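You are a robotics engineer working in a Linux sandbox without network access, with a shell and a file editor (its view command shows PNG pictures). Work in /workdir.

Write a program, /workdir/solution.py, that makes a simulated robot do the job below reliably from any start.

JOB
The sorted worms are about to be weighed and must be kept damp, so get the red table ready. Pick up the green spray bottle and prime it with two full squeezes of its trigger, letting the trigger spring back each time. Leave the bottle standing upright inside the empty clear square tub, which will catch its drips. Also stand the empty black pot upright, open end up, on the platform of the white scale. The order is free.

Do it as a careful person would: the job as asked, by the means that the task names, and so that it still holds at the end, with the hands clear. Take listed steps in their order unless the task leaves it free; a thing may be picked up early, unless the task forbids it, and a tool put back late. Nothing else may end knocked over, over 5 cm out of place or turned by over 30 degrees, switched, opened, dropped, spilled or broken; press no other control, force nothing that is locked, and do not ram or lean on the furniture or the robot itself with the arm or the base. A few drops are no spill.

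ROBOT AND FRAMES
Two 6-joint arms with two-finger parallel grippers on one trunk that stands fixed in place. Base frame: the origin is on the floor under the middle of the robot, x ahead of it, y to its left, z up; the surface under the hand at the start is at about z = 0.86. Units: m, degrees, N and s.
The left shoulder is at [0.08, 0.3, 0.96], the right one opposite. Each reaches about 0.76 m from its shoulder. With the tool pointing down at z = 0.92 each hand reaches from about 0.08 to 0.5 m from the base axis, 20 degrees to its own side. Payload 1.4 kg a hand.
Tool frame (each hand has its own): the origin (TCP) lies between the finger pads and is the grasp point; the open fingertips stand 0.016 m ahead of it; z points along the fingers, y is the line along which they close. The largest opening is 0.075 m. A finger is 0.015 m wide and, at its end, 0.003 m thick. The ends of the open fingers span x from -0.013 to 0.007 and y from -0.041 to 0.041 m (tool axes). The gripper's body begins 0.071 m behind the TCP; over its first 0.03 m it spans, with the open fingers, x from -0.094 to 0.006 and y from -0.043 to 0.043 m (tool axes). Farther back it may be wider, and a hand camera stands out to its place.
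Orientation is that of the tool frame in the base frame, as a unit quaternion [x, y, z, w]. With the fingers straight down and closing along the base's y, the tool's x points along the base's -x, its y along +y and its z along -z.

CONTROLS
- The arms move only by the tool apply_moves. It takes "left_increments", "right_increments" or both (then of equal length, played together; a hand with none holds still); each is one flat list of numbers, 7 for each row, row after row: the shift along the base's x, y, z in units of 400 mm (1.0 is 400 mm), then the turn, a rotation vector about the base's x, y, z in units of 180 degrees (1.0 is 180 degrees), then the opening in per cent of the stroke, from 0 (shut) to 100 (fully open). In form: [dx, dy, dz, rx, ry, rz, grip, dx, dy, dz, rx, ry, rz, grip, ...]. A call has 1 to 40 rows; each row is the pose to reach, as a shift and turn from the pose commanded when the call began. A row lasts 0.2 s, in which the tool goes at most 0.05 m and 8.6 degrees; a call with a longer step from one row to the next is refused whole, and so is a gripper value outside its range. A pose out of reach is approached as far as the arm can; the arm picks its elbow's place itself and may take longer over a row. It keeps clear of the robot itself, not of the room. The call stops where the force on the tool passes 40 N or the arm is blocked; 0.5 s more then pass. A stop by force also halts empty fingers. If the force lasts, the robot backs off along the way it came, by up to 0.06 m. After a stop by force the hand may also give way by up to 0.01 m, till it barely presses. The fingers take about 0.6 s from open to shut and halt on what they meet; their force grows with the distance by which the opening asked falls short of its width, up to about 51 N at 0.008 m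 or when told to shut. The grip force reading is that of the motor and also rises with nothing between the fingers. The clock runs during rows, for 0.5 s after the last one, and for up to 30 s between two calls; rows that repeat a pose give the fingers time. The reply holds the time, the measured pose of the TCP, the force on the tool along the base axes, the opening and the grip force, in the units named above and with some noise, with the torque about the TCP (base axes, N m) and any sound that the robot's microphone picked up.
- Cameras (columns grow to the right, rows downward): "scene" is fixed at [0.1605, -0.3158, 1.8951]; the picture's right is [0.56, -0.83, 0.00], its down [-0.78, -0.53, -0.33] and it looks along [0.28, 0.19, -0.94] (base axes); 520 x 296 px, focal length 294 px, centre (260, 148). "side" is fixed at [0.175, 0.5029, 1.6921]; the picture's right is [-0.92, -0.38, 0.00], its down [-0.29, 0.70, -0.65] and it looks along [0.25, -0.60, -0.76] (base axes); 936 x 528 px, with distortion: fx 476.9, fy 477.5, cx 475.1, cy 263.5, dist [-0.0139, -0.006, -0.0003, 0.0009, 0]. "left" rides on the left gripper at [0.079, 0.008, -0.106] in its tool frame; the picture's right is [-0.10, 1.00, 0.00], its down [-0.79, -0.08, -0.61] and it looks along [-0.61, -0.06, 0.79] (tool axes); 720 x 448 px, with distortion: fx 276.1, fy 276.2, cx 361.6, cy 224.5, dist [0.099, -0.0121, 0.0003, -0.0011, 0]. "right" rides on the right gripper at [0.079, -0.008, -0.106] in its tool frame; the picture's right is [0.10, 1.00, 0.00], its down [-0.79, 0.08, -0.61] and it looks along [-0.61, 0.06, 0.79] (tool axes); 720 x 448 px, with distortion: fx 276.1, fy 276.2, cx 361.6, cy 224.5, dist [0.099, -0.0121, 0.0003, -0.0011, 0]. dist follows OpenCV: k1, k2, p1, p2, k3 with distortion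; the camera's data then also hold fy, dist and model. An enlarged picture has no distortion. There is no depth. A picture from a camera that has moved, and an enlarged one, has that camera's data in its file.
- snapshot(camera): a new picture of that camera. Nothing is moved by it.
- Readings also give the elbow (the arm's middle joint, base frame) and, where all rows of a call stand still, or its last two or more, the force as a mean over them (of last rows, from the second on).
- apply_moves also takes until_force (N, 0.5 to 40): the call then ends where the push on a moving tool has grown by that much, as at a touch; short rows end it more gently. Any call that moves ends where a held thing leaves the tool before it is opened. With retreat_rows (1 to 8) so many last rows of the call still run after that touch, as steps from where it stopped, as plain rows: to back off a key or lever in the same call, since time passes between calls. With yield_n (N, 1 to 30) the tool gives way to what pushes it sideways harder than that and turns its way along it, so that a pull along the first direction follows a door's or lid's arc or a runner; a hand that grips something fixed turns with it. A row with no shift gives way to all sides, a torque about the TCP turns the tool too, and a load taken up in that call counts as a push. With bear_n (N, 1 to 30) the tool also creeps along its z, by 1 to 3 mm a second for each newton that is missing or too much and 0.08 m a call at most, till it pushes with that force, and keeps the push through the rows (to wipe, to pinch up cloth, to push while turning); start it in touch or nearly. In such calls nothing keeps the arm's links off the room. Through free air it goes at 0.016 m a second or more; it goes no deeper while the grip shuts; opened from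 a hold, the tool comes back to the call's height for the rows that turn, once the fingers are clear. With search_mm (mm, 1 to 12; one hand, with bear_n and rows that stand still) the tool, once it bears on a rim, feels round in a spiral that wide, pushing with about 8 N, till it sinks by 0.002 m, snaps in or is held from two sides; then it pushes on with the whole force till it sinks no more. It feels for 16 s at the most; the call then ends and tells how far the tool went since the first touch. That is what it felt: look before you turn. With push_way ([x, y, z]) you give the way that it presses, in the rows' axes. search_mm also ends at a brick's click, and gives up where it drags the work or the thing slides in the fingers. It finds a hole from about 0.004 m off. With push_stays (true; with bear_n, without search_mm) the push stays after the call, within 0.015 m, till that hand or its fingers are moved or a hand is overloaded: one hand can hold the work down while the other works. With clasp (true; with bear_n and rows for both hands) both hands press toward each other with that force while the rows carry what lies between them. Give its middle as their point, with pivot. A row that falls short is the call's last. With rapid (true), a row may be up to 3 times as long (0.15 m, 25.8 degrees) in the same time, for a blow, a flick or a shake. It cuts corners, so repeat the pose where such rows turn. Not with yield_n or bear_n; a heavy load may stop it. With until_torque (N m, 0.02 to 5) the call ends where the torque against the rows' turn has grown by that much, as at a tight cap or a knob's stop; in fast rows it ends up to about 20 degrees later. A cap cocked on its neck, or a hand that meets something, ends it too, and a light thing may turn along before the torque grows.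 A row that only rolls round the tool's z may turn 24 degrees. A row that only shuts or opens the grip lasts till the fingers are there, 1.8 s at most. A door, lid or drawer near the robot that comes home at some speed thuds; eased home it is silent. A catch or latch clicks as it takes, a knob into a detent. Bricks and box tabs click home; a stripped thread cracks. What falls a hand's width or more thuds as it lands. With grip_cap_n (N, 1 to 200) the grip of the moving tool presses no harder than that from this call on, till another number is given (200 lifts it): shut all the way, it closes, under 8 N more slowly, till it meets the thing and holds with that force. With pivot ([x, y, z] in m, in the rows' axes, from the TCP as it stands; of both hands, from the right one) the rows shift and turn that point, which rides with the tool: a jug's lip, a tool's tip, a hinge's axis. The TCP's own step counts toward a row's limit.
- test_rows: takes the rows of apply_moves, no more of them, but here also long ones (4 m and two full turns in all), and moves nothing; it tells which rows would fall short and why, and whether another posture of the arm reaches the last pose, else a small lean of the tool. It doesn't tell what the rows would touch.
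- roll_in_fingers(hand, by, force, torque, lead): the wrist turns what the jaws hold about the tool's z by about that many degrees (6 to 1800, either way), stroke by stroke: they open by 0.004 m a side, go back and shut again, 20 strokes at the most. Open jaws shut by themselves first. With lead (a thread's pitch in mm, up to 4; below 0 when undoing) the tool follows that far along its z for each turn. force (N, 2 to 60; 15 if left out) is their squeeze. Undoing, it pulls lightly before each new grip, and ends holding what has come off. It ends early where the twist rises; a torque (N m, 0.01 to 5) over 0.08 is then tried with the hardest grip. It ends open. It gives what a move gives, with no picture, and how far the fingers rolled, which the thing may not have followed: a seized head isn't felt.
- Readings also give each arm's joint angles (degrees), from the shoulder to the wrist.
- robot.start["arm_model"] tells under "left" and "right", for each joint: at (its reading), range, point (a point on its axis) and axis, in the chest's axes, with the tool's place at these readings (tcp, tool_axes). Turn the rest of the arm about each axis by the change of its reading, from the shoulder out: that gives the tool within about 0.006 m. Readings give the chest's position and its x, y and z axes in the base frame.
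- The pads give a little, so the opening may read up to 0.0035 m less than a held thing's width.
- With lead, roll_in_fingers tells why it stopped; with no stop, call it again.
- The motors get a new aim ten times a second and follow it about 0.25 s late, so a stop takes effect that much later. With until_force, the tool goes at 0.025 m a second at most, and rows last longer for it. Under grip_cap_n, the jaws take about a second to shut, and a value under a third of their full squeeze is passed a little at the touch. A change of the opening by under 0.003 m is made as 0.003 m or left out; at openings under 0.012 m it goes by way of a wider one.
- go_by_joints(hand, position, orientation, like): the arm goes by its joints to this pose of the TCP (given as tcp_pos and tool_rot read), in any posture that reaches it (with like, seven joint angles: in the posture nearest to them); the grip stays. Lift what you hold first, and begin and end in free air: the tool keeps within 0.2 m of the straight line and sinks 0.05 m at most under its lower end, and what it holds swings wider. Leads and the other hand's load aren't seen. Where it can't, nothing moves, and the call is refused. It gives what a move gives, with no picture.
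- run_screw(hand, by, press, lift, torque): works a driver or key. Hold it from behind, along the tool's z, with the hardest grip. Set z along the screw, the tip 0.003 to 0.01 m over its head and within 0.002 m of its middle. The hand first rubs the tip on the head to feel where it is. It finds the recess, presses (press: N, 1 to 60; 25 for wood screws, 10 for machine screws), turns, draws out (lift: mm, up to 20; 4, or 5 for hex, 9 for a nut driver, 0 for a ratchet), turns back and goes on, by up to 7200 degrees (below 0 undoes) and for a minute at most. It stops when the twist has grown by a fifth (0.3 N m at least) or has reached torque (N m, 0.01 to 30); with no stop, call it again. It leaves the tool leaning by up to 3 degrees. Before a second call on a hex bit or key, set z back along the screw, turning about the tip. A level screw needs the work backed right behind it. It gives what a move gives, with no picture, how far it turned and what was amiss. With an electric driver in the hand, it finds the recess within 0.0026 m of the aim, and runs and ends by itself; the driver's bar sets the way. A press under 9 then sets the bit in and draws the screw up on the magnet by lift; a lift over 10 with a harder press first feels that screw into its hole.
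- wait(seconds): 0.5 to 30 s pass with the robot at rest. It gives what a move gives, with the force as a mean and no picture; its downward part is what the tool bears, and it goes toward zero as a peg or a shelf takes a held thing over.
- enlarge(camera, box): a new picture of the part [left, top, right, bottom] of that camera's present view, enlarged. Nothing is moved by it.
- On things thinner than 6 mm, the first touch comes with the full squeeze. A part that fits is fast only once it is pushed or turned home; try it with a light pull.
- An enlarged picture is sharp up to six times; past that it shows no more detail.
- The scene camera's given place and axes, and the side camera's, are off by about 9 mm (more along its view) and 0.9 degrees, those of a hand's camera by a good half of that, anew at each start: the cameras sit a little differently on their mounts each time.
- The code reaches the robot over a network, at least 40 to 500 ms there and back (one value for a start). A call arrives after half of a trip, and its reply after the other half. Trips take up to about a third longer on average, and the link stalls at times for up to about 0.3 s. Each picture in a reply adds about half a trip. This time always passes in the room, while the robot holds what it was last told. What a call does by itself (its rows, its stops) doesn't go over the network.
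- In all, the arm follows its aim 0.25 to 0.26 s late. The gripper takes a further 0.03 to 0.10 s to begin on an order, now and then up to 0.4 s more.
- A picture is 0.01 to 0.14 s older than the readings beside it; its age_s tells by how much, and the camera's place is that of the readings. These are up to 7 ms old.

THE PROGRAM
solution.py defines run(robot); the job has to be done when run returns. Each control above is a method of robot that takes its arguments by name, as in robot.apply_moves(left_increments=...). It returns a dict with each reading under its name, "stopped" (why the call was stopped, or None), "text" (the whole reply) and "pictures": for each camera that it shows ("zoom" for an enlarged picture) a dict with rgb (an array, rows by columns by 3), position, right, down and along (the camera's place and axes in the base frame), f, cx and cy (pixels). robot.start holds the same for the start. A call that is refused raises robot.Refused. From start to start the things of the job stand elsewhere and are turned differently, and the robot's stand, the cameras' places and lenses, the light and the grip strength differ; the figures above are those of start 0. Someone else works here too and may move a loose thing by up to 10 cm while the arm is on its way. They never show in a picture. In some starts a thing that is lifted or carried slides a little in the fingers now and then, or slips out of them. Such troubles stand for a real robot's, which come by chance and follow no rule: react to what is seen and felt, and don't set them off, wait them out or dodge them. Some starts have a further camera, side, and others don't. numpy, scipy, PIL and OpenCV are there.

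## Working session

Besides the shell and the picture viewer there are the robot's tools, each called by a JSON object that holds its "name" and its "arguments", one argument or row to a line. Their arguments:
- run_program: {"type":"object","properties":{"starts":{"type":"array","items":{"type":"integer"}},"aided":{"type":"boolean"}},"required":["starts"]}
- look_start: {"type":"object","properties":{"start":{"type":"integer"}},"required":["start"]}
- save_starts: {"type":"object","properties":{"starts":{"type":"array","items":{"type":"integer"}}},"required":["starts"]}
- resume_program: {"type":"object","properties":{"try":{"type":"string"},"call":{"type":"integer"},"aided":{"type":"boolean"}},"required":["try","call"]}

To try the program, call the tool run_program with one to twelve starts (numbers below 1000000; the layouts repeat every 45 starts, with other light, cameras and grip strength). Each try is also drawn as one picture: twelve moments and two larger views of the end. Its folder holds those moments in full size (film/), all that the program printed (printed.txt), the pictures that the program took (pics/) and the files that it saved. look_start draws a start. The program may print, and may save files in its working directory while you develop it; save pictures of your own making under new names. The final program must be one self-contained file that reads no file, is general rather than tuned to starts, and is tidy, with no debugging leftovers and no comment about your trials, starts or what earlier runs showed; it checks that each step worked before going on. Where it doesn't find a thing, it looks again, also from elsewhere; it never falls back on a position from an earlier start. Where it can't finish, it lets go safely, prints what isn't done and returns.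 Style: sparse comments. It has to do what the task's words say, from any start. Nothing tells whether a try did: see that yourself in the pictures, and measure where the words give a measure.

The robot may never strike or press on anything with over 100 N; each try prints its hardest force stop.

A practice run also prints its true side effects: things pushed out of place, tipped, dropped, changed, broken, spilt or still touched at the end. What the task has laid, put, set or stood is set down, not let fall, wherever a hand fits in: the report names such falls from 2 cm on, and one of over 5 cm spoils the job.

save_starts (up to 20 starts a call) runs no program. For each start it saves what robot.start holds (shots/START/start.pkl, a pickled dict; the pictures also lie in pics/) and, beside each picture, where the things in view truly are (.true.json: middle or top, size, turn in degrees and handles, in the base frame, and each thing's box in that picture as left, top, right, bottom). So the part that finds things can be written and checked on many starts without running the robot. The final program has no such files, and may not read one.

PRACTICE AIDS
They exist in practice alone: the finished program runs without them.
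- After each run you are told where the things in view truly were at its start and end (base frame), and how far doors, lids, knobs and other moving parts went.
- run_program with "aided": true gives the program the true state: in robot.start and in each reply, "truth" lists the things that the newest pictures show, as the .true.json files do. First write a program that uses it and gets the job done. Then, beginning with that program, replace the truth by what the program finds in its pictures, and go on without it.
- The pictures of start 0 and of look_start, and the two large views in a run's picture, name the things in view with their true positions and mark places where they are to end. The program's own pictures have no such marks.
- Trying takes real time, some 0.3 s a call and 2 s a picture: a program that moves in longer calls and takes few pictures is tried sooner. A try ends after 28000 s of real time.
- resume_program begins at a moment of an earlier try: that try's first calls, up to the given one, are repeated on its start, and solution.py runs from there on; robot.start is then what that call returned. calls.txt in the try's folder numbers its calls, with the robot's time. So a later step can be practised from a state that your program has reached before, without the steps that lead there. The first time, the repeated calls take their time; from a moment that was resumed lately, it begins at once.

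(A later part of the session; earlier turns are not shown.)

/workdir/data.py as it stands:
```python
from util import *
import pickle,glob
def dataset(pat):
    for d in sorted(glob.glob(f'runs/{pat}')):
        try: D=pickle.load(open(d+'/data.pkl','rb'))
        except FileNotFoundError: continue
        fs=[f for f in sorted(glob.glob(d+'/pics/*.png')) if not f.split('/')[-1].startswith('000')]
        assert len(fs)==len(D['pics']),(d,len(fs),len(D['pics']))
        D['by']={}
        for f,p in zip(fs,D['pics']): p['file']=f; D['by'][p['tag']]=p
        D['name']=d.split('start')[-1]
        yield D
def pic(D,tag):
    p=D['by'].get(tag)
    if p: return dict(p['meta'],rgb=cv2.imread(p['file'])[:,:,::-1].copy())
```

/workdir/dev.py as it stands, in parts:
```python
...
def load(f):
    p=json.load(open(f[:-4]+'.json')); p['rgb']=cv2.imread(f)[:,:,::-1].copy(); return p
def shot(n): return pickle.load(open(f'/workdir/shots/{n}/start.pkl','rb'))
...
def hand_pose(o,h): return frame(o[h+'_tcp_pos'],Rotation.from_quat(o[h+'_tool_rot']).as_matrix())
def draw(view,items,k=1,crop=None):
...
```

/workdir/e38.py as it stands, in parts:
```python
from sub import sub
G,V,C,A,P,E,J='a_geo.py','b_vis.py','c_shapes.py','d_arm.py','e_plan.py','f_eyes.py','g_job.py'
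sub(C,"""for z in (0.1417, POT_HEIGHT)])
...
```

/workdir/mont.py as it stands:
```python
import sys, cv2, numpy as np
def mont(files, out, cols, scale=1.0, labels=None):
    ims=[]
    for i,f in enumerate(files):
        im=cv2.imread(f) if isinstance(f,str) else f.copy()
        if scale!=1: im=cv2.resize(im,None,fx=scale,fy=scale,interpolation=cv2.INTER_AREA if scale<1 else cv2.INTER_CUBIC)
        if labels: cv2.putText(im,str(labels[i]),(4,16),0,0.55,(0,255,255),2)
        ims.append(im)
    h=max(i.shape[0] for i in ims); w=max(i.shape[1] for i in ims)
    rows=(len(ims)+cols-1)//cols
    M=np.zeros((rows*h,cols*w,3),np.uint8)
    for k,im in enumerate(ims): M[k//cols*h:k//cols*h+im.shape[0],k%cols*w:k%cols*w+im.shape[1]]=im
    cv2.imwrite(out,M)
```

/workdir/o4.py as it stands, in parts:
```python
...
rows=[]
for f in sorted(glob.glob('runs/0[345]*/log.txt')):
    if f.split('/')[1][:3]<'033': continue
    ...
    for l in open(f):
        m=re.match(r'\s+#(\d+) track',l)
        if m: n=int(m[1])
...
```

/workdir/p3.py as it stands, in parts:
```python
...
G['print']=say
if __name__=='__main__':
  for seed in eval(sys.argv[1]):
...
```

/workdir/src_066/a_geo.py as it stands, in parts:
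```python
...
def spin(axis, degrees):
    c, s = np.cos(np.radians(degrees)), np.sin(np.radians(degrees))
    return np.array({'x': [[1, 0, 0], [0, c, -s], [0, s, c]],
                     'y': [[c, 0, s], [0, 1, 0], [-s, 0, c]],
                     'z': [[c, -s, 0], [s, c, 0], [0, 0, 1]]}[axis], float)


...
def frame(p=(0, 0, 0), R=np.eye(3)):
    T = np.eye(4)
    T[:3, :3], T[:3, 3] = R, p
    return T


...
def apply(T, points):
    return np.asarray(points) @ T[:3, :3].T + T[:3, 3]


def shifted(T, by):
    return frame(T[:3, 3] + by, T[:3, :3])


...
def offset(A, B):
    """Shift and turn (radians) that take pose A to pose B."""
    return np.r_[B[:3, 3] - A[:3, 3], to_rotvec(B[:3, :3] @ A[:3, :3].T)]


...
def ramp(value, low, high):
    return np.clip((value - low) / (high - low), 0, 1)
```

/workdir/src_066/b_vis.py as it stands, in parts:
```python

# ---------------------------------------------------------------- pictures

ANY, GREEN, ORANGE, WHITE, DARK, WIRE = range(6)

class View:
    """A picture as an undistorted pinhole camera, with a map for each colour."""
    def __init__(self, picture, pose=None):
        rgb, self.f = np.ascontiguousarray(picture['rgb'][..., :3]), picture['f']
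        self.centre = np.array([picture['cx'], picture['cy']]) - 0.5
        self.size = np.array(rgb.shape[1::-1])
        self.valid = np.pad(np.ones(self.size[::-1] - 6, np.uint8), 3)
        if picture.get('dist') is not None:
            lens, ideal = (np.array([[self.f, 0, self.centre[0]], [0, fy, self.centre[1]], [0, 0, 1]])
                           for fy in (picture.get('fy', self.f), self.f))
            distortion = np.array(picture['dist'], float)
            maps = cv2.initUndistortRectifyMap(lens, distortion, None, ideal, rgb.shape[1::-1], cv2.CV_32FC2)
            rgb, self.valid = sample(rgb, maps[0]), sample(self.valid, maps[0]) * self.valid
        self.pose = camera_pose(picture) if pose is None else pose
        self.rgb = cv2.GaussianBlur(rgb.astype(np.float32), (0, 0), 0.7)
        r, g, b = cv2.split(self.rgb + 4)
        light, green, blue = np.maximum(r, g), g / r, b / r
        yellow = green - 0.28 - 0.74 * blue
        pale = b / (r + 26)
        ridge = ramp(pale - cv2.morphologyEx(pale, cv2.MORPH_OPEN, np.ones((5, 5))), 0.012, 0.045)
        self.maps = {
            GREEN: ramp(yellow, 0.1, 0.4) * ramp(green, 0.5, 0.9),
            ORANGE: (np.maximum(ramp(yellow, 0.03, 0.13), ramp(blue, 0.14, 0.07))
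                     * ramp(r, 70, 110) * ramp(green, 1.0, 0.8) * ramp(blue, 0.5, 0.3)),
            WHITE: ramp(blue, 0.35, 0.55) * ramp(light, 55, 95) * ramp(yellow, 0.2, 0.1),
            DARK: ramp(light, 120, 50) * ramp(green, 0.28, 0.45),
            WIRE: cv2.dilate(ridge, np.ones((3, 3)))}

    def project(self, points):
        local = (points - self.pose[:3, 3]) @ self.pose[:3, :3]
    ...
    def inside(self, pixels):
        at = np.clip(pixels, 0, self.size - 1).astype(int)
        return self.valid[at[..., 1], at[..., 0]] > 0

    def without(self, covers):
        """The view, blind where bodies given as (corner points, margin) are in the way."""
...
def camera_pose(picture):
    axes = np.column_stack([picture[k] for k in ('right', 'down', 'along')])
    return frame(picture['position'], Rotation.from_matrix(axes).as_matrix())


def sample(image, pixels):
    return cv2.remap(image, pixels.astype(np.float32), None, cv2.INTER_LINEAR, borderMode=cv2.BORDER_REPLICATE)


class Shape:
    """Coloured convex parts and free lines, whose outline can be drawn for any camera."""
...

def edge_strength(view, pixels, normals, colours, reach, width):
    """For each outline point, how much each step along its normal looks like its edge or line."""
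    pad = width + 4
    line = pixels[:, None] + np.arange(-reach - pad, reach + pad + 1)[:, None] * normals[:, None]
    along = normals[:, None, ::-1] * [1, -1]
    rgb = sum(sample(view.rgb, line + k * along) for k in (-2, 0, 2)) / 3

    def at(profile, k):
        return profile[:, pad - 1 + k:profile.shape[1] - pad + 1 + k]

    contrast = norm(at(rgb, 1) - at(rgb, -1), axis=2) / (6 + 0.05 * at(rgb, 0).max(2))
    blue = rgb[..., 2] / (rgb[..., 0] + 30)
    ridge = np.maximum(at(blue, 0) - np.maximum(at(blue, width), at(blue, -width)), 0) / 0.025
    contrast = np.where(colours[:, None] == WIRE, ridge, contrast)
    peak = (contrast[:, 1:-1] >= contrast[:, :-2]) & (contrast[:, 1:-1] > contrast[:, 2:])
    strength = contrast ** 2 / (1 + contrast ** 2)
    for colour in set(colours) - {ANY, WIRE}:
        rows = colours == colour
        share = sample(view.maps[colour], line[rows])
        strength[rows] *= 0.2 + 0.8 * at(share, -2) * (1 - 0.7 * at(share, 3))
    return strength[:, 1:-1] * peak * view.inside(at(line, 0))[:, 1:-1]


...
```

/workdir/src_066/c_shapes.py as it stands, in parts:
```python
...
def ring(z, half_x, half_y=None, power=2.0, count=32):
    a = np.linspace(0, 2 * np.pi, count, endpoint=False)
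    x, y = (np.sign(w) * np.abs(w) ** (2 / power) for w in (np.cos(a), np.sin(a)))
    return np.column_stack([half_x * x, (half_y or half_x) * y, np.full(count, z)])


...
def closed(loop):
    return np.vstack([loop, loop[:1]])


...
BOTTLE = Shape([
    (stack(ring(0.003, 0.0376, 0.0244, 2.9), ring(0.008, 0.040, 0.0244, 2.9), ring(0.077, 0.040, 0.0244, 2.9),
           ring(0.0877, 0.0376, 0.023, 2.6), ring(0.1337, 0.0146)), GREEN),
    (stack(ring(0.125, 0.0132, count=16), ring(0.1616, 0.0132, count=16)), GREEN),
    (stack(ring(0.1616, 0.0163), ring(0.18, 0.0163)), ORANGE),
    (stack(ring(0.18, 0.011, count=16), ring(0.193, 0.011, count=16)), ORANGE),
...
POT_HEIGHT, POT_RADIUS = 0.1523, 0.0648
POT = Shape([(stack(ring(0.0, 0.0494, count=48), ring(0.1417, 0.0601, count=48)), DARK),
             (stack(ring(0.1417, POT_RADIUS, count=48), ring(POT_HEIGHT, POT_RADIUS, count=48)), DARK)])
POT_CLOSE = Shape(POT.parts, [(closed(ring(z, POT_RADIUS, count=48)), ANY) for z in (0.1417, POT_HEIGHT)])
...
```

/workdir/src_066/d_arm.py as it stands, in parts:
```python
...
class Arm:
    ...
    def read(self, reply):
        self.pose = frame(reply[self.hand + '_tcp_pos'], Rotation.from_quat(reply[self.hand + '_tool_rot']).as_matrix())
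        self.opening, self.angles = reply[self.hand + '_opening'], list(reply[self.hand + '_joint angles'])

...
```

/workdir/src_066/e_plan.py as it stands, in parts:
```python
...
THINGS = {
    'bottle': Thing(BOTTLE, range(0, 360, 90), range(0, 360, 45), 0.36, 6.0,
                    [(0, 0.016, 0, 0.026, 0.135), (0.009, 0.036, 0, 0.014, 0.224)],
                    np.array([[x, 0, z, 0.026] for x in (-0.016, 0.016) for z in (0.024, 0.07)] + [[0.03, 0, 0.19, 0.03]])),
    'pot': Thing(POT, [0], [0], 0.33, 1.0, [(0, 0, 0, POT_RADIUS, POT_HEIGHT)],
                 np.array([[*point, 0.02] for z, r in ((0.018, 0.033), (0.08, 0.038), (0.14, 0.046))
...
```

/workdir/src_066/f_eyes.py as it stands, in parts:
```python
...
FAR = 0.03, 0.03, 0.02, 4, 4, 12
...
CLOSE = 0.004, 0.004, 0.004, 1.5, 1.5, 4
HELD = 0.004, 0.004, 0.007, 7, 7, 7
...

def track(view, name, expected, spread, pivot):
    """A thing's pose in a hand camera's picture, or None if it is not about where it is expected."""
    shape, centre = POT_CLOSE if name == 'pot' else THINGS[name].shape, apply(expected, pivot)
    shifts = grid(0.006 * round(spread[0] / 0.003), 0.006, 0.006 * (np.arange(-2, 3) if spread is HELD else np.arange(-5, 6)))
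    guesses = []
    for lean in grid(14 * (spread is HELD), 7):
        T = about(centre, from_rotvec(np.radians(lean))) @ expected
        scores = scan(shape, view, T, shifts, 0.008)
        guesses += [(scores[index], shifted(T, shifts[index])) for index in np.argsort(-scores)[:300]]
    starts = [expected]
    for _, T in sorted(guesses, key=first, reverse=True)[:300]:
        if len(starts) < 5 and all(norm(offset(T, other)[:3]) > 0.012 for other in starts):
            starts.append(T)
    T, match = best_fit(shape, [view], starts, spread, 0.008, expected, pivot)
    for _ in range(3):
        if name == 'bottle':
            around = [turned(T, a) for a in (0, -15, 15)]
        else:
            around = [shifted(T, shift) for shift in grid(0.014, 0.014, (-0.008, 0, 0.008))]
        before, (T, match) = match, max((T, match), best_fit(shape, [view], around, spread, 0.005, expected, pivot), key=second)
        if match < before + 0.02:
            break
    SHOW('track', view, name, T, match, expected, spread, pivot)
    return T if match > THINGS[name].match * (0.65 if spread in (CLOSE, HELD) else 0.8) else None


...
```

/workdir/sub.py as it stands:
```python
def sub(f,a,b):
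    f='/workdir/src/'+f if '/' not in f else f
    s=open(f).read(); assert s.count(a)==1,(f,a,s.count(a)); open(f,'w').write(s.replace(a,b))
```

```bash
cd /workdir && cat > w1.py <<'EOF'
# held-pot tracking with and without the fingers masked
import dev,re
from dev import *
FING=np.array([(-44.8,0,-37.1),(-17.5,0,3.5),(-5.4,0,16.4),(6.8,0,15),(7.7,0,-62),(7.1,6.1,-12.7),(7.7,23,-54.4),(7.7,23,-62.2),(-25,23,-62.5)])/1000
st=shot(0)
def cases(pat,name='pot'):
    for d in sorted(glob.glob('runs/'+pat)):
        L=open(d+'/log.txt').read().split('\n'); hand=None
        for i,l in enumerate(L):
            m=re.search(r'take \w+ (\w+) (.*)',l)
            if m: hand=m.group(1); g=m.group(2)
            m=re.match(r'\s+#(\d+) track '+name,l)
            if m and ' load ' in L[i+1]:
                p=pickle.load(open(f"{d}/v{int(m.group(1)):03d}.pkl",'rb'))
                p['picture']['rgb']=cv2.imdecode(p['picture']['rgb'],1)
                p['opening']=float(L[i+1].split()[2]); p['hand']=hand; p['id']=d[5:]+'#'+m.group(1); p['g']=g
                t=re.search(r'truth black \[.*?\] \S+ (\d+)',L[i-1]); p['tilt']=int(t.group(1)) if t else None
                p['first']='shut' in L[i-1] or 'shut' in L[i-2]
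                yield p
def mk(p,margin,sides=(-1,1)):
    v=View(p['picture'],p['pose']); v.maps[WHITE][:]=.7
    mount=inv(hand_pose(st,p['hand']))@camera_pose(st['pictures'][p['hand']])
    tool=camera_pose(p['picture'])@inv(mount)
    if margin is None: return v,tool
    return v.without([(apply(tool,(FING+[0,p['opening']/2,0])*[1,s,1]),margin) for s in sides]),tool
if __name__=='__main__':
    ims=[]
    for p in cases(sys.argv[1]):
        out=[]
        for margin in(None,.002):
            v,tool=mk(p,margin)
            T=track(v,'pot',p['expected'],HELD,p['pivot'])
            if T is None: out.append('None'); continue
            e=offset(p['expected']@frame(p['pivot']),T@frame(p['pivot']))
            out.append(f"{np.round(e[:3]*1000)} {np.round(np.degrees(e[3:]))}")
        print(p['id'],p['g'],'first' if p['first'] else '     ',p['tilt'],' | '.join(out),flush=True)
        v.rgb=v.rgb*(0.5+.5*v.valid[...,None]); v.rgb=255*(v.rgb/255)**.7
        im=draw(v,[(POT_CLOSE,T)] if T is not None else [])[::-1,::-1]; im=cv2.resize(im,(400,250),interpolation=cv2.INTER_AREA).copy(); cv2.putText(im,p['id'],(4,14),0,.5,(0,255,255),1); ims.append(im)
    while len(ims)%4: ims.append(ims[0]*0)
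    for k in range(0,len(ims),16): cv2.imwrite(f'view/w{k//16}.jpg',np.vstack([np.hstack(ims[i:i+4]) for i in range(k,min(k+16,len(ims)),4)]))
EOF
OMP_NUM_THREADS=1 python3 w1.py '066*'
```

```text
066_start176#15 z0.131 a0 p43 first 0 [ 2. -2.  2.] [ 0.  0. -5.] | [ 2. -2.  2.] [ 0.  0. -5.]
066_start176#16 z0.131 a0 p43       0 [-0.  0. -1.] [-0.  1.  0.] | [-0.  1. -0.] [-0.  1.  0.]
066_start176#25 z0.132 a0 p45 first 0 [3. 0. 3.] [ -1.  -1. -10.] | [2. 1. 2.] [-1.  0. -7.]
066_start176#26 z0.132 a0 p45       7 [ 0. -1.  0.] [-6. -2.  0.] | [ 0. -1.  0.] [-6. -2.  0.]
066_start176#34 z0.134 a0 p30 first 0 [1. 3. 3.] [-2. -1. -2.] | [1. 3. 1.] [-2.  1. -2.]
066_start176#35 z0.134 a0 p30       0 [-1.  1. -1.] [-1.  1. -0.] | [-1.  1.  0.] [-1. -0. -0.]
066_start176#46 z0.135 a0 p32 first 1 [-0.  4. -1.] [ 0.  5. -2.] | [-1.  4. -4.] [-0.  7. -3.]
066_start176#47 z0.135 a0 p32       12 [ 2. -1.  2.] [-8. -9. -5.] | [-2.  2. -0.] [-11. -10.   7.]
066_start176#56 z0.137 a0 p21 first 1 [3. 5. 2.] [-1. -0. -7.] | [-2. -4. -3.] [ 1. -7.  5.]
066_start176#57 z0.137 a0 p21       5 [2. 3. 2.] [-6. -3. -2.] | [2. 3. 2.] [-6. -3. -2.]
066_start176#65 z0.138 a0 p22 first 0 [-0.  2. -1.] [ 0.  1. -4.] | [-1.  4. -8.] [-0.  5. -1.]
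066_start176#66 z0.138 a0 p22       0 [ 0. -0.  1.] [ 0. -0. -1.] | [-2.  2. -7.] [-1.  4.  2.]
066_start176#74 z0.140 a0 p15 first 0 [-0. -4. -5.] [-0.  2. -1.] | [ 0. -2. -5.] [-2.  3.  0.]
066_start176#75 z0.140 a0 p15       9 [-0. -2.  1.] [-7. -2. -4.] | [ 0. -1. -2.] [-8. -1. -2.]
066_start176#84 z0.140 a0 p16 first 0 [-1.  3. -2.] [ 1.  1. -1.] | [-2.  5. -7.] [1. 4. 1.]
066_start176#85 z0.140 a0 p16       1 [-0. -0. -1.] [-1.  0. -1.] | [-1.  2. -5.] [-2.  3.  1.]
066_start180#16 z0.131 a0 p43 first 0 [ 2. -1. -0.] [ 0.  1. -8.] | [ 4.  1. -2.] [-0.  2. -5.]
066_start180#17 z0.131 a0 p43       0 [ 1. -1.  1.] [ 0. -1. -1.] | [ 1.  1. -1.] [-0.  1.  1.]
066_start180#25 z0.132 a0 p45 first 0 [3. 6. 1.] [-1.  1. -6.] | [ 3.  7. -0.] [-1.  2. -4.]
066_start180#26 z0.132 a0 p45       8 [-1. -1.  0.] [-7. -1.  1.] | [-1. -1.  0.] [-8. -1. -0.]
066_start180#35 z0.134 a0 p30 first 1 [ 1. -2.  0.] [ 2.  4. -6.] | [-3.  1.  4.] [ 1. -3.  4.]
066_start180#44 z0.135 a0 p32 first 1 [-3. -5. -1.] [ 1. -1. -2.] | [-2. -4.  3.] [ 0. -3. -1.]
066_start180#45 z0.135 a0 p32       11 [-0.  0. -0.] [10. -3. -0.] | [-0.  0.  1.] [ 9. -5. -0.]
066_start180#53 z0.137 a0 p21 first 0 [ 0.  3. -2.] [-0.  1.  0.] | [-1.  2. -6.] [ 1.  4. -1.]
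066_start180#54 z0.137 a0 p21       6 [1. 0. 0.] [ 5. -3.  2.] | [-0. -0. -4.] [5. 1. 2.]
066_start180#63 z0.138 a0 p22 first 0 [-1. -2. -8.] [-1. -3.  8.] | [ 2.  1. -5.] [-1.  3. -4.]
066_start180#64 z0.138 a0 p22       10 [0. 6. 7.] [-9. -8. -5.] | [ 2.  2. -1.] [-10.  -2.  -3.]
066_start180#72 z0.140 a0 p15 first 1 [-1. -0. -4.] [1. 1. 3.] | [-2.  0. -6.] [2. 2. 3.]
066_start180#73 z0.140 a0 p15       5 [ 0. -1. -2.] [-5. -0. -1.] | [ 1. -0. -2.] [-5.  0. -0.]
066_start180#81 z0.140 a0 p16 first 0 [-1.  1. -3.] [1. 2. 0.] | [ 0.  3. -4.] [0. 3. 2.]
066_start180#82 z0.140 a0 p16       3 [ 2. -0. -1.] [-1. -1. -4.] | [ 1.  3. -4.] [-3.  2. -3.]
066_start185#14 z0.131 a0 p43 first 3 [2. 0. 2.] [-3. -2.  8.] | [ 2. -1. -1.] [-2.  1.  6.]
066_start185#15 z0.131 a0 p43       4 [ 1. -1. -4.] [ 2. -3. -2.] | [ 0. -1. -4.] [ 2. -3. -1.]
066_start185#23 z0.132 a0 p45 first 0 [2. 1. 2.] [-0. -1. -7.] | [1. 1. 2.] [-1. -1. -8.]
066_start185#24 z0.132 a0 p45       6 [ 1. -1.  0.] [-5. -1. -1.] | [ 1. -1.  0.] [-5. -2. -1.]
066_start185#33 z0.134 a0 p30 first 1 [ 3. -0.  1.] [  1.  -2. -10.] | [-1.  4. -2.] [-1. -2.  2.]
066_start185#34 z0.134 a0 p30       1 [ 1.  0. -0.] [-0.  0.  2.] | [-0. -0. -1.] [-0.  0.  1.]
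066_start185#44 z0.135 a-45 p32 first 0 [ 2.  4. -6.] [-1.  0.  1.] | [ 3.  2. -3.] [-2. -1.  1.]
066_start185#45 z0.135 a-45 p32       1 [ 0. -0. -2.] [0. 2. 0.] | [5. 1. 4.] [  1.  -0. -12.]
066_start185#53 z0.137 a-45 p21 first 0 [-1.  4. -6.] [-5.  2.  9.] | [4. 0. 4.] [-1. -2. -6.]
066_start185#54 z0.137 a-45 p21       10 [-1. -5. -5.] [-5.  6. -5.] | [-2. -5. -4.] [-5.  4. -6.]
066_start185#62 z0.138 a-45 p22 first 0 [ 1. -1.  5.] [ 1. -5. -6.] | [ 0.  1. -4.] [ 3.  3. -0.]
066_start185#63 z0.138 a-45 p22       18 [ 2. -1. -5.] [-19.   7.  -5.] | [ 3. -0. -5.] [-19.   7.  -5.]
066_start185#71 z0.140 a-45 p15 first 0 [-1. -2. -4.] [2. 1. 2.] | [-0. -1. -6.] [3. 3. 3.]
066_start185#72 z0.140 a-45 p15       15 [ 4. -2.  2.] [-17.   2.  -9.] | [ 4. -2.  2.] [-17.   1.  -9.]
066_start185#80 z0.140 a-45 p16 first 0 [-0.  1. -2.] [2. 1. 0.] | [ 1.  2. -4.] [2. 4. 3.]
066_start185#81 z0.140 a-45 p16       1 [-1.  0. -1.] [-0.  0. -1.] | [ 1.  2. -4.] [-0.  3.  1.]
```

```bash
cd /workdir && cat > w2.py <<'EOF'
from w1 import *
ims=[]
for p in cases('066*'):
    if p['id'][4:] in('start180#35','start180#63','start176#66','start185#53','start176#47','start185#63'):
        v,tool=mk(p,None)
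        a=np.clip(255*(v.rgb[:,:,::-1]/255)**.7,0,255).astype(np.uint8)
        b=cv2.cvtColor((v.maps[DARK]*255).astype(np.uint8),cv2.COLOR_GRAY2BGR)
        ims.append(cv2.resize(np.hstack([a,b])[::-1,::-1],None,fx=.55,fy=.55,interpolation=cv2.INTER_AREA))
cv2.imwrite('view/m.jpg',np.vstack([np.hstack(ims[i:i+2]) for i in range(0,6,2)]))
EOF
python3 w2.py
```

```text
(no output)
```

View /workdir/view/m.jpg

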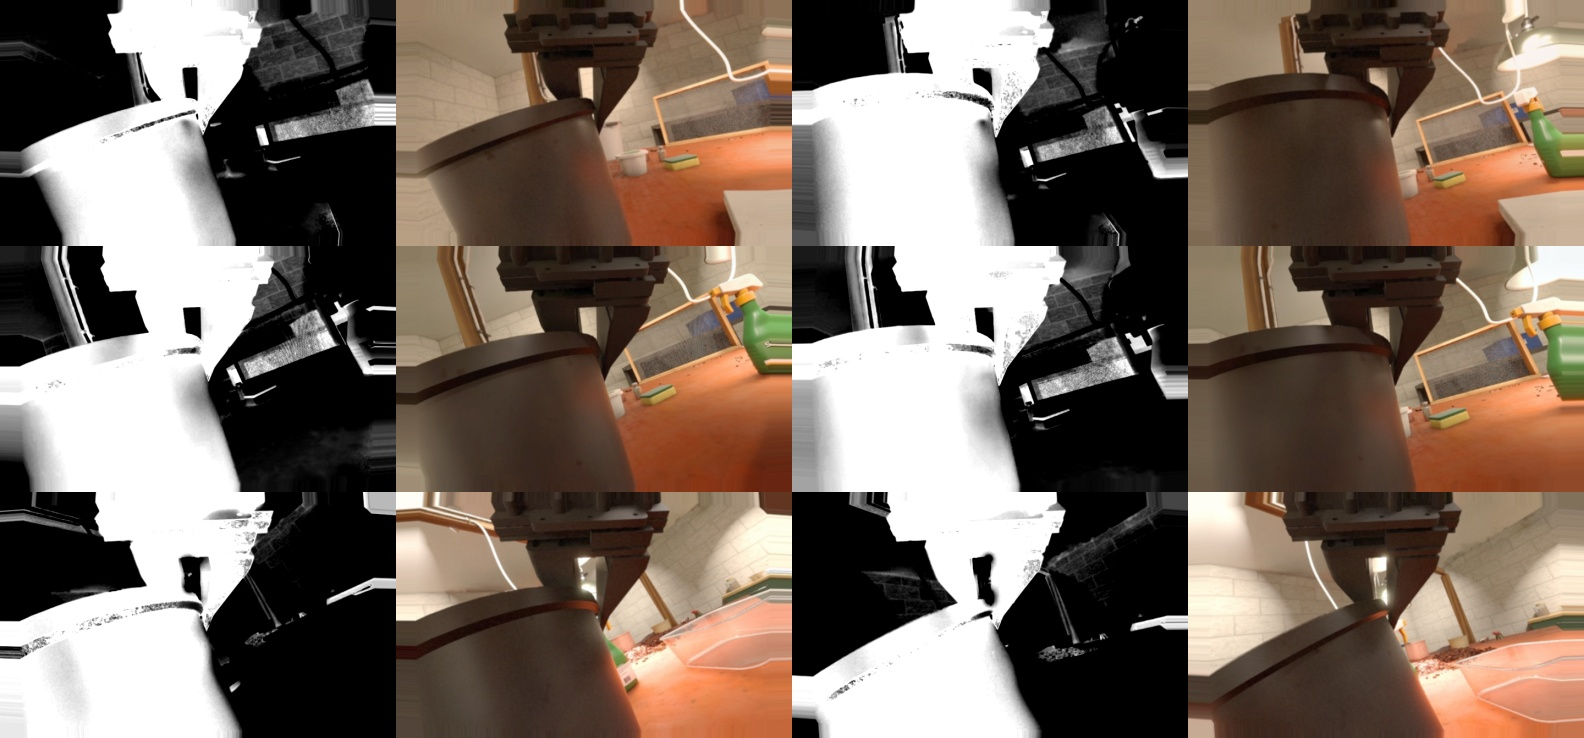

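```bash
cd /workdir && cat > w3.py <<'EOF'
from w1 import *
import w1
G=dev.__dict__
MODE=[0]
def edge_strength(view, pixels, normals, colours, reach, width):
    pad = width + 4
    line = pixels[:, None] + np.arange(-reach - pad, reach + pad + 1)[:, None] * normals[:, None]
    along = normals[:, None, ::-1] * [1, -1]
    rgb = sum(sample(view.rgb, line + k * along) for k in (-2, 0, 2)) / 3
    def at(profile, k):
        return profile[:, pad - 1 + k:profile.shape[1] - pad + 1 + k]
    contrast = norm(at(rgb, 1) - at(rgb, -1), axis=2) / (6 + 0.05 * at(rgb, 0).max(2))
    peak = (contrast[:, 1:-1] >= contrast[:, :-2]) & (contrast[:, 1:-1] > contrast[:, 2:])
    strength = contrast ** 2 / (1 + contrast ** 2)
    for colour in set(colours) - {ANY, WIRE}:
        rows = colours == colour
        share = sample(view.maps[colour], line[rows])
        f = at(share, -2) * (1 - 0.7 * at(share, 3))
        if MODE[0]:
            s=rgb[rows].sum(2); f=np.maximum(f,MODE[0]*ramp(at(s,2)/(at(s,-2)+1),1.03,1.2))
        strength[rows] *= 0.2 + 0.8 * f
    return strength[:, 1:-1] * peak * view.inside(at(line, 0))[:, 1:-1]
G['edge_strength']=edge_strength
M=[0]
def SHOW(tag,view,name,T,match,*a): M[0]=match
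G['SHOW']=SHOW
VARS=[(0,None),(.7,None),(1,None),(.7,'o'),(1,'o'),(1,'b')]
if __name__=='__main__':
  R=[]
  for p in cases(sys.argv[1]):
    out=[];r=[]
    for mode,mask in VARS:
        MODE[0]=mode
        v,tool=mk(p,None)
        side=-np.sign(apply(inv(tool),apply(p['expected'],(0,0,.14)))[1])
        if mask: v,tool=mk(p,.0015,(side,) if mask=='o' else (-1,1))
        T=track(v,'pot',p['expected'],HELD,p['pivot'])
        if T is None: out.append('None'); r.append([np.nan]*4); continue
        e=offset(p['expected']@frame(p['pivot']),T@frame(p['pivot']))
        tl=np.degrees(np.arccos(T[2,2])); b=norm((T[:2,3]-p['expected'][:2,3]))*1000
        out.append(f"z{e[2]*1000:3.0f} t{tl:2.0f} b{b:2.0f} m{M[0]:.2f}"); r.append([e[2]*1000,tl,b,M[0]])
    R.append((p['first'],p['tilt'],r))
    print(p['id'][9:],p['g'][-3:],'F' if p['first'] else ' ',f"{p['tilt']:2}",' | '.join(out),flush=True)
  F=np.array([r for f,t,r in R if f]); print('first z rms',np.sqrt(np.nanmean(F[:,:,0]**2,0)),'base',np.nanmean(F[:,:,2],0))
  A=np.array([np.array(r)[:,1]-t for f,t,r in R]); print('tilt err rms',np.sqrt(np.nanmean(A**2,0)))
EOF
OMP_NUM_THREADS=1 python3 w3.py '066*'
```

```text
176#15 p43 F  0 z  2 t 2 b 6 m0.68 | z  2 t 2 b 5 m0.74 | z  2 t 2 b 5 m0.81 | z  2 t 2 b 5 m0.77 | z  2 t 2 b 5 m0.83 | z  2 t 2 b 5 m0.85
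176#16 p43    0 z -1 t 2 b 2 m0.70 | z -1 t 2 b 2 m0.76 | z -1 t 2 b 2 m0.82 | z -0 t 2 b 2 m0.79 | z -1 t 2 b 2 m0.85 | z -0 t 2 b 2 m0.87
176#25 p45 F  0 z  3 t 3 b14 m0.65 | z  2 t 2 b 9 m0.69 | z  3 t 3 b 9 m0.76 | z  2 t 2 b 9 m0.70 | z  3 t 2 b 9 m0.77 | z  3 t 3 b 9 m0.77
176#26 p45    7 z  0 t 8 b15 m0.63 | z  0 t 9 b15 m0.67 | z  0 t 9 b15 m0.71 | z  0 t 9 b15 m0.68 | z  0 t 9 b15 m0.73 | z  1 t 9 b15 m0.74
176#34 p30 F  0 z  3 t 4 b 5 m0.57 | z -2 t 5 b11 m0.61 | z -2 t 6 b10 m0.64 | z -2 t 5 b11 m0.63 | z -1 t 3 b10 m0.63 | z -7 t 3 b16 m0.69
176#35 p30    0 z -1 t 5 b 3 m0.58 | z -1 t 5 b 3 m0.61 | z -0 t 5 b 0 m0.65 | z -0 t 5 b 2 m0.64 | z -0 t 5 b 2 m0.67 | z  3 t 7 b 7 m0.67
176#46 p32 F  1 z -1 t 1 b11 m0.52 | z -1 t 3 b10 m0.58 | z -1 t 3 b 9 m0.65 | z -1 t 3 b10 m0.59 | z -1 t 3 b10 m0.65 | z -3 t 2 b14 m0.69
176#47 p32   12 z  2 t13 b34 m0.60 | z -1 t15 b29 m0.62 | z  1 t14 b33 m0.67 | z  2 t13 b34 m0.64 | z -0 t14 b31 m0.68 | z -3 t13 b29 m0.71
176#56 p21 F  1 z  2 t 1 b 9 m0.47 | z -4 t 3 b 3 m0.55 | z -4 t 3 b 4 m0.59 | z -3 t 3 b 2 m0.57 | z -3 t 3 b 2 m0.62 | z -3 t 3 b 3 m0.71
176#57 p21    5 z  2 t 8 b18 m0.54 | z  1 t 8 b16 m0.56 | z  1 t 8 b16 m0.59 | z  1 t 8 b16 m0.56 | z  1 t 8 b16 m0.59 | z  1 t 8 b16 m0.66
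176#65 p22 F  0 z -1 t 1 b 4 m0.46 | z -1 t 1 b 4 m0.51 | z -1 t 1 b 4 m0.54 | z -2 t 1 b 4 m0.56 | z -2 t 1 b 4 m0.55 | z -8 t 4 b13 m0.76
176#66 p22    0 z  1 t 1 b 1 m0.46 | z  1 t 1 b 2 m0.50 | z  1 t 1 b 2 m0.53 | z -1 t 2 b 2 m0.50 | z  1 t 1 b 2 m0.52 | z -7 t 5 b13 m0.73
176#74 p15 F  0 z -5 t 2 b 7 m0.52 | z -5 t 2 b 7 m0.58 | z -6 t 2 b 7 m0.61 | z -6 t 2 b 7 m0.59 | z -6 t 2 b 8 m0.61 | z -6 t 3 b10 m0.77
176#75 p15    9 z  1 t 8 b22 m0.48 | z -1 t 8 b20 m0.54 | z -1 t 8 b20 m0.57 | z -1 t 8 b20 m0.54 | z -2 t 8 b20 m0.59 | z -2 t 8 b19 m0.70
176#84 p16 F  0 z -2 t 1 b 7 m0.50 | z -3 t 1 b 8 m0.55 | z -2 t 1 b 7 m0.58 | z -3 t 1 b 8 m0.57 | z -2 t 1 b 7 m0.59 | z -7 t 4 b14 m0.74
176#85 p16    1 z -1 t 2 b 2 m0.49 | z -1 t 2 b 2 m0.56 | z -0 t 2 b 3 m0.58 | z -2 t 2 b 3 m0.57 | z -1 t 2 b 3 m0.60 | z -5 t 4 b10 m0.74
180#16 p43 F  0 z -1 t 2 b 6 m0.71 | z -1 t 2 b 6 m0.75 | z -1 t 2 b 6 m0.80 | z -0 t 2 b 9 m0.76 | z -1 t 2 b 6 m0.82 | z -1 t 2 b 6 m0.84
180#17 p43    0 z  1 t 2 b 4 m0.70 | z -0 t 1 b 2 m0.74 | z -0 t 1 b 2 m0.79 | z  0 t 1 b 1 m0.76 | z -0 t 1 b 2 m0.80 | z -1 t 2 b 3 m0.81
180#25 p45 F  0 z  1 t 1 b 8 m0.69 | z  1 t 1 b 7 m0.72 | z  0 t 1 b 6 m0.77 | z  0 t 1 b 7 m0.72 | z  0 t 1 b 7 m0.78 | z -0 t 2 b 6 m0.79
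180#26 p45    8 z  0 t 6 b18 m0.67 | z -0 t 6 b17 m0.68 | z -0 t 6 b17 m0.73 | z  0 t 6 b17 m0.69 | z  0 t 6 b17 m0.74 | z  0 t 6 b17 m0.75
180#35 p30 F  1 z -0 t 3 b 5 m0.58 | z  0 t 3 b 5 m0.62 | z -0 t 3 b 5 m0.67 | z  1 t 4 b 5 m0.66 | z  1 t 4 b 6 m0.71 | z  4 t 6 b 3 m0.79
180#44 p32 F  1 z -1 t 3 b 3 m0.59 | z -0 t 3 b 3 m0.60 | z -1 t 3 b 4 m0.65 | z -1 t 3 b 3 m0.59 | z -1 t 3 b 5 m0.66 | z  3 t 6 b 7 m0.72
180#45 p32   11 z -0 t13 b26 m0.62 | z -0 t13 b26 m0.64 | z -0 t13 b26 m0.69 | z -1 t13 b26 m0.63 | z -0 t13 b26 m0.69 | z  2 t13 b26 m0.73
180#53 p21 F  0 z -2 t 4 b 4 m0.55 | z -2 t 4 b 4 m0.56 | z -2 t 4 b 4 m0.60 | z -2 t 4 b 4 m0.58 | z -2 t 4 b 4 m0.62 | z -5 t 7 b12 m0.71
180#54 p21    6 z  0 t 5 b16 m0.48 | z -1 t 5 b14 m0.53 | z -0 t 5 b15 m0.54 | z -1 t 5 b14 m0.52 | z -1 t 5 b14 m0.57 | z -4 t 7 b12 m0.70
180#63 p22 F  0 z  0 t 4 b 9 m0.53 | z  0 t 3 b10 m0.56 | z  0 t 4 b 9 m0.62 | z -0 t 4 b 8 m0.63 | z  0 t 4 b 9 m0.68 | z -5 t 7 b 2 m0.79
180#64 p22   10 z  7 t11 b29 m0.61 | z  7 t11 b29 m0.63 | z  8 t11 b31 m0.65 | z  7 t11 b29 m0.67 | z  8 t11 b30 m0.67 | z  9 t11 b32 m0.72
180#72 p15 F  1 z -4 t 4 b 8 m0.54 | z -4 t 4 b 7 m0.58 | z -4 t 4 b 8 m0.61 | z -5 t 5 b 9 m0.59 | z -5 t 5 b 9 m0.62 | z -6 t 5 b11 m0.78
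180#73 p15    5 z -2 t 5 b12 m0.54 | z -1 t 4 b12 m0.58 | z -0 t 4 b12 m0.61 | z -2 t 4 b11 m0.60 | z -2 t 4 b11 m0.63 | z -2 t 5 b11 m0.81
180#81 p16 F  0 z -3 t 4 b 7 m0.53 | z -3 t 4 b 7 m0.56 | z -2 t 4 b 6 m0.59 | z -3 t 4 b 7 m0.59 | z -2 t 4 b 6 m0.62 | z -4 t 5 b11 m0.71
180#82 p16    3 z -3 t 5 b 4 m0.49 | z -1 t 6 b 7 m0.53 | z -0 t 2 b10 m0.56 | z -2 t 3 b 7 m0.56 | z -1 t 3 b 7 m0.59 | z -4 t 5 b 3 m0.74
185#14 p43 F  3 z  2 t 6 b15 m0.63 | z -1 t 5 b 8 m0.70 | z -1 t 5 b 8 m0.77 | z -1 t 5 b 8 m0.71 | z -1 t 5 b 8 m0.78 | z -1 t 5 b 8 m0.80
185#15 p43    4 z -4 t 5 b 6 m0.62 | z -4 t 5 b 6 m0.69 | z -4 t 5 b 6 m0.75 | z -4 t 5 b 6 m0.69 | z -4 t 5 b 6 m0.75 | z -4 t 5 b 6 m0.77
185#23 p45 F  0 z  2 t 4 b 9 m0.68 | z  2 t 4 b 9 m0.75 | z  2 t 4 b 9 m0.80 | z  2 t 4 b 9 m0.76 | z  2 t 4 b 9 m0.81 | z  2 t 4 b 9 m0.82
185#24 p45    6 z  0 t 9 b14 m0.63 | z  0 t 9 b14 m0.69 | z  0 t 9 b13 m0.74 | z -0 t 9 b14 m0.71 | z -0 t 9 b14 m0.75 | z  0 t 9 b14 m0.77
185#33 p30 F  1 z  1 t 2 b16 m0.65 | z  0 t 2 b14 m0.71 | z -0 t 2 b14 m0.77 | z -0 t 2 b14 m0.73 | z  1 t 2 b16 m0.78 | z -2 t 4 b 3 m0.80
185#34 p30    1 z -0 t 2 b 2 m0.66 | z -0 t 2 b 2 m0.72 | z -1 t 2 b 2 m0.79 | z -1 t 2 b 2 m0.74 | z -1 t 2 b 2 m0.81 | z -1 t 2 b 2 m0.83
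185#44 p32 F  0 z -6 t 5 b 3 m0.60 | z -6 t 5 b 4 m0.68 | z -6 t 5 b 4 m0.73 | z -6 t 4 b 5 m0.69 | z -6 t 4 b 5 m0.74 | z -4 t 6 b 4 m0.79
185#45 p32    1 z -2 t 5 b 6 m0.62 | z -0 t 5 b 1 m0.67 | z  0 t 5 b 0 m0.73 | z -1 t 5 b 2 m0.68 | z -0 t 5 b 1 m0.73 | z  0 t 5 b 1 m0.80
185#53 p21 F  0 z -6 t 7 b13 m0.59 | z -3 t 2 b 1 m0.61 | z -2 t 2 b 2 m0.66 | z -5 t 4 b 6 m0.65 | z -5 t 4 b 5 m0.68 | z -5 t 5 b 7 m0.79
185#54 p21   10 z -5 t15 b24 m0.65 | z  3 t15 b26 m0.67 | z  4 t15 b27 m0.72 | z -6 t15 b25 m0.71 | z -5 t15 b24 m0.75 | z  4 t15 b28 m0.78
185#62 p22 F  0 z  5 t 3 b17 m0.57 | z  2 t 2 b 1 m0.61 | z  1 t 3 b 1 m0.64 | z  1 t 3 b 2 m0.62 | z  1 t 3 b 1 m0.66 | z -3 t 5 b10 m0.80
185#63 p22   18 z -5 t21 b52 m0.60 | z -6 t21 b54 m0.67 | z -6 t21 b54 m0.73 | z -6 t21 b53 m0.68 | z -6 t21 b53 m0.74 | z -6 t21 b53 m0.78
185#71 p15 F  0 z -4 t 3 b 8 m0.57 | z -5 t 3 b 8 m0.61 | z -4 t 3 b 8 m0.65 | z -5 t 3 b 9 m0.64 | z -4 t 3 b 8 m0.66 | z -6 t 4 b11 m0.82
185#72 p15   15 z  3 t17 b53 m0.60 | z -5 t16 b46 m0.63 | z -5 t16 b46 m0.68 | z -5 t21 b49 m0.67 | z -4 t21 b49 m0.73 | z -4 t20 b49 m0.79
185#80 p16 F  0 z -2 t 2 b 6 m0.55 | z -3 t 3 b 8 m0.58 | z -2 t 2 b 5 m0.60 | z -4 t 3 b 9 m0.60 | z -3 t 2 b 8 m0.62 | z -5 t 4 b12 m0.77
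185#81 p16    1 z -1 t 4 b 1 m0.54 | z -1 t 3 b 0 m0.57 | z -1 t 3 b 1 m0.60 | z -2 t 4 b 1 m0.60 | z -2 t 4 b 1 m0.61 | z -3 t 6 b 7 m0.76
first z rms [2.9752 2.6461 2.4879 2.9759 2.8129 4.4445] base [8.4528 6.5955 6.4171 7.1266 6.9818 8.5932]
tilt err rms [2.7868 2.6482 2.5818 2.7905 2.6886 3.6974]
```

```bash
cd /workdir && cat runs/04[2-9]_*/log.txt runs/05[0-2]_*/log.txt | grep "take pot" | awk '{print $4,$7}' | sort | uniq -c; for r in runs/04[2-9]_* runs/05[0-2]_*; do [ -f $r/log.txt ] && echo "$r $(grep 'take pot' $r/log.txt | awk '{printf "%s ",$7}')"; done | grep "p2\|p1"; ls runs | grep -c .
```

```text
     16 left p16
      6 left p22
     16 left p32
      8 left p45
      1 right p22
runs/043_start127 p22 
runs/043_start134 p16 
runs/047_start134 p16 p22 
runs/047_start139 p22 
runs/047_start141 p16 p16 p16 p16 
runs/047_start147 p22 
runs/048_start134 p16 
runs/048_start141 p16 p16 p16 
runs/048_start156 p22 
runs/048_start46 p22 
runs/050_start127 p16 p16 
runs/051_start127 p22 
runs/051_start172 p16 
runs/051_start37 p16 p16 
runs/051_start82 p16 
267
```

```bash
cd /workdir && python3 - <<'EOF'
from sub import sub
sub('b_vis.py',"ANY, GREEN, ORANGE, WHITE, DARK, WIRE = range(6)","ANY, GREEN, ORANGE, WHITE, DARK, GLOSSY, WIRE = range(7)")
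sub('b_vis.py',"""            WIRE: cv2.dilate(ridge, np.ones((3, 3)))}
""","""            WIRE: cv2.dilate(ridge, np.ones((3, 3)))}
        self.maps[GLOSSY] = self.maps[DARK]
""")
sub('b_vis.py',"""        strength[rows] *= 0.2 + 0.8 * at(share, -2) * (1 - 0.7 * at(share, 3))
""","""        evidence = at(share, -2) * (1 - 0.7 * at(share, 3))
        if colour == GLOSSY:  # near its edge it mirrors what is behind it, only darker
            light = rgb[rows].sum(2) + 1
            evidence = np.maximum(evidence, ramp(at(light, 2) / at(light, -2), 1.03, 1.2))
        strength[rows] *= 0.2 + 0.8 * evidence
""")
EOF
cat sub.py; cat x_pot.py | head -3; grep -n "POT_CLOSE" src/*.py
```

```text
def sub(f,a,b):
    f='/workdir/src/'+f if '/' not in f else f
    s=open(f).read(); assert s.count(a)==1,(f,a,s.count(a)); open(f,'w').write(s.replace(a,b))
CANDS=[(45,.014,.036,16),(45,.014,.036,6),(32,.02,.031,18),(32,.02,.031,8),(22,.024,.026,20),(22,.024,.026,10),(16,.024,.022,20),(16,.024,.022,10)]
_out=[]
def _run(robot):
src/c_shapes.py:46:POT_CLOSE = Shape(POT.parts, [(closed(ring(z, POT_RADIUS, count=48)), ANY) for z in (0.1417, POT_HEIGHT)])
src/f_eyes.py:14:    shape, centre = POT_CLOSE if name == 'pot' else THINGS[name].shape, apply(expected, pivot)
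src/z_debug.py:31:    shape=POT_CLOSE if name=='pot' and spread else THINGS[name].shape; _S['n']+=1
```

```bash
cd /workdir && cat > w4.py <<'EOF'
import dev,re
from dev import *
G=dev.__dict__
M=[0]
def SHOW(tag,view,name,T,match,*a): M[0]=match
G['SHOW']=SHOW
A=POT_CLOSE; B=Shape([(p,GLOSSY) for p,_ in POT.parts],POT_CLOSE.lines)
rng=np.random.default_rng(0)
for d in sorted(glob.glob('runs/'+sys.argv[1])):
    for f in sorted(glob.glob(d+'/v*.pkl')):
        p=pickle.load(open(f,'rb'))
        if p['tag']!='track' or p['name']!='pot' or tuple(p['spread'])!=FAR: continue
        p['picture']['rgb']=cv2.imdecode(p['picture']['rgb'],1)
        v=View(p['picture'],p['pose']); v.maps[WHITE][:]=.7
        out=[]
        sh=spin('z',rng.uniform(0,360))@[.2,0,0]
        for S in(A,B):
            G['POT_CLOSE']=S
            T=track(v,'pot',p['expected'],FAR,p['pivot']); m=M[0]
            track(v,'pot',shifted(p['expected'],sh),FAR,p['pivot'])
            out.append(f"{m:.2f} d{np.round(offset(p['T'],T)[:3]*1000) if T is not None else None} false {M[0]:.2f}")
        print(f[5:],' | '.join(out),flush=True); break
EOF
OMP_NUM_THREADS=1 python3 w4.py '047*' > /tmp/a.txt & OMP_NUM_THREADS=1 python3 w4.py '048*' > /tmp/b.txt; wait; cat /tmp/a.txt /tmp/b.txt
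```

```text
047_start128/v065.pkl 0.64 d[ 1.  0. -0.] false 0.26 | 0.69 d[ 1.  0. -0.] false 0.36
047_start134/v065.pkl 0.67 d[-10.  38. -22.] false 0.42 | 0.54 d[23.  6. -3.] false 0.46
047_start139/v065.pkl 0.58 d[ 0.  0. -0.] false 0.27 | 0.64 d[ 0. -0.  0.] false 0.24
047_start140/v065.pkl 0.60 d[ 0. -0. -0.] false 0.32 | 0.70 d[ 0. -0. -0.] false 0.39
047_start141/v066.pkl 0.66 d[ 0.  0. -0.] false 0.19 | 0.73 d[-0.  0.  0.] false 0.24
047_start142/v065.pkl 0.61 d[ 1. -0. -0.] false 0.27 | 0.69 d[-0. -0. -0.] false 0.33
047_start143/v068.pkl 0.62 d[ 1.  0. -0.] false 0.17 | 0.70 d[ 2.  0. -1.] false 0.24
047_start144/v065.pkl 0.59 d[ 0.  0. -0.] false 0.29 | 0.66 d[-0.  0. -0.] false 0.40
047_start145/v045.pkl 0.60 d[ 1.  0. -0.] false 0.28 | 0.69 d[ 1.  0. -0.] false 0.33
047_start146/v064.pkl 0.59 d[ 1.  0. -0.] false 0.23 | 0.68 d[ 1. -0. -0.] false 0.28
047_start147/v044.pkl 0.57 d[ 0. -0. -0.] false 0.28 | 0.60 d[ 0. -0. -0.] false 0.30
047_start148/v090.pkl 0.53 d[ 0. -0. -0.] false 0.25 | 0.60 d[ 0. -0. -0.] false 0.29
048_start134/v066.pkl 0.62 d[-0.  0. -0.] false 0.31 | 0.70 d[ 0.  1. -0.] false 0.36
048_start14/v046.pkl 0.65 d[ 0. -0. -0.] false 0.31 | 0.71 d[ 1.  0. -0.] false 0.33
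048_start141/v067.pkl 0.65 d[ 1. -0. -0.] false 0.32 | 0.73 d[ 0. -0. -0.] false 0.33
048_start149/v045.pkl 0.63 d[ 0. -0. -0.] false 0.21 | 0.68 d[ 0. -0. -0.] false 0.29
048_start150/v099.pkl 0.66 d[ 1.  0. -0.] false 0.25 | 0.73 d[ 1.  0. -0.] false 0.30
048_start151/v066.pkl 0.65 d[ 0.  0. -0.] false 0.26 | 0.72 d[ 0. -0.  0.] false 0.29
048_start152/v068.pkl 0.61 d[ 1.  0. -0.] false 0.15 | 0.71 d[ 1.  0. -0.] false 0.20
048_start153/v116.pkl 0.62 d[ 0.  1. -0.] false 0.17 | 0.70 d[ 1.  1. -0.] false 0.17
048_start155/v045.pkl 0.59 d[ 1.  0. -0.] false 0.19 | 0.67 d[ 2.  0. -1.] false 0.24
048_start156/v043.pkl 0.65 d[ 2.  1. -0.] false 0.28 | 0.73 d[ 2.  1. -1.] false 0.37
048_start157/v043.pkl 0.63 d[ 1.  0. -0.] false 0.17 | 0.71 d[ 1.  1. -0.] false 0.21
048_start46/v068.pkl 0.66 d[ 0.  0. -0.] false 0.27 | 0.72 d[ 3. -1. -1.] false 0.35
```

```bash
cd /workdir && for n in pot bottle; do cat runs/0[3-6]*/log.txt | grep "track $n" | awk '{print int($4*20)/20}' | sort -n | uniq -c | tr '\n' ';'; echo; done; grep -H "track pot 0.[0-3]" runs/0[4-6]*/log.txt | cut -c1-150 | head -30
```

```text
      1 0.1;      6 0.15;      2 0.2;      2 0.25;      1 0.3;      3 0.35;      7 0.4;     53 0.45;    172 0.5;    169 0.55;    302 0.6;    372 0.65;    153 0.7;     47 0.75;     21 0.8;      2 0.85;
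      2 0.05;      3 0.1;      7 0.15;      2 0.2;     22 0.25;    114 0.3;    170 0.35;    259 0.4;    639 0.45;    721 0.5;    556 0.55;    305 0.6;     87 0.65;     28 0.7;
runs/040_start12/log.txt:   #34 track pot 0.28 (0.564,0.064,0.886 y28 t82) d[41.4 -9.1 -4.9]
runs/040_start12/log.txt:   #35 track pot 0.32 (0.583,0.042,0.879 y47 t80) d[ 18.7 -22.2  -6.5]
runs/040_start12/log.txt:   #36 track pot 0.13 (0.585,0.039,0.877 y49 t80) d[ 2.5 -2.6 -1.9]
runs/040_start9/log.txt:   #35 track pot 0.19 (0.245,-0.708,0.883 y8 t7) d[-25.4 -46.4  23.5]
runs/040_start9/log.txt:   #55 track pot 0.20 (0.230,-0.697,0.887 y-2 t5) d[-40.8 -42.4  26.7]
runs/040_start9/log.txt:   #75 track pot 0.16 (0.311,-0.597,0.879 y0 t3) d[41.8 55.5 18.7]
runs/040_start9/log.txt:   #95 track pot 0.19 (0.231,-0.693,0.887 y-3 t5) d[-39.8 -35.8  26.6]
runs/040_start9/log.txt:   #115 track pot 0.38 (0.213,-0.635,0.867 y6 t2) d[-57.   24.4   6.5]
runs/040_start9/log.txt:   #159 track pot 0.17 (0.228,-0.711,0.885 y-12 t2) d[-41.8 -39.   25.2]
runs/040_start9/log.txt:   #179 track pot 0.38 (0.213,-0.637,0.865 y4 t2) d[-57.   20.4   5.3]
runs/040_start9/log.txt:   #201 track pot 0.19 (0.235,-0.702,0.886 y-9 t5) d[-35.2 -41.   25.8]
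runs/040_start9/log.txt:   #243 track pot 0.39 (0.217,-0.642,0.866 y3 t2) d[-53.1  26.4   6.4]
runs/047_start134/log.txt:   #69 track pot 0.19 (0.500,0.337,0.857 y12 t8) d[ 24.3  23.1 -10.9]
```

```bash
cd /workdir && python3 - <<'EOF'
from sub import sub
sub('c_shapes.py',"POT_CLOSE = Shape(POT.parts, [(closed(ring(z, POT_RADIUS, count=48)), ANY) for z in (0.1417, POT_HEIGHT)])",
"""POT_LIP = [(closed(ring(z, POT_RADIUS, count=48)), ANY) for z in (0.1417, POT_HEIGHT)]
POT_NEAR, POT_CLOSE = Shape(POT.parts, POT_LIP), Shape([(points, GLOSSY) for points, _ in POT.parts], POT_LIP)""")
sub('f_eyes.py',"""    shape, centre = POT_CLOSE if name == 'pot' else THINGS[name].shape, apply(expected, pivot)
""","""    close, centre = spread in (CLOSE, HELD), apply(expected, pivot)
    shape = BOTTLE if name == 'bottle' else POT_CLOSE if close else POT_NEAR
""")
sub('f_eyes.py',"(0.65 if spread in (CLOSE, HELD) else 0.8)","(0.65 if close else 0.8)")
s=open('x_pot.py').read().split('\n'); s[0]="CANDS=[(32,.02,.031,18),(22,.030,.027,10),(22,.030,.027,17),(22,.024,.026,26),(16,.024,.022,10),(16,.024,.022,3),(16,.029,.023,14),(16,.029,.023,7)]"
open('x_pot.py','w').write('\n'.join(s))
EOF
python3 build.py x_pot.py
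```

```text
(no output)
```

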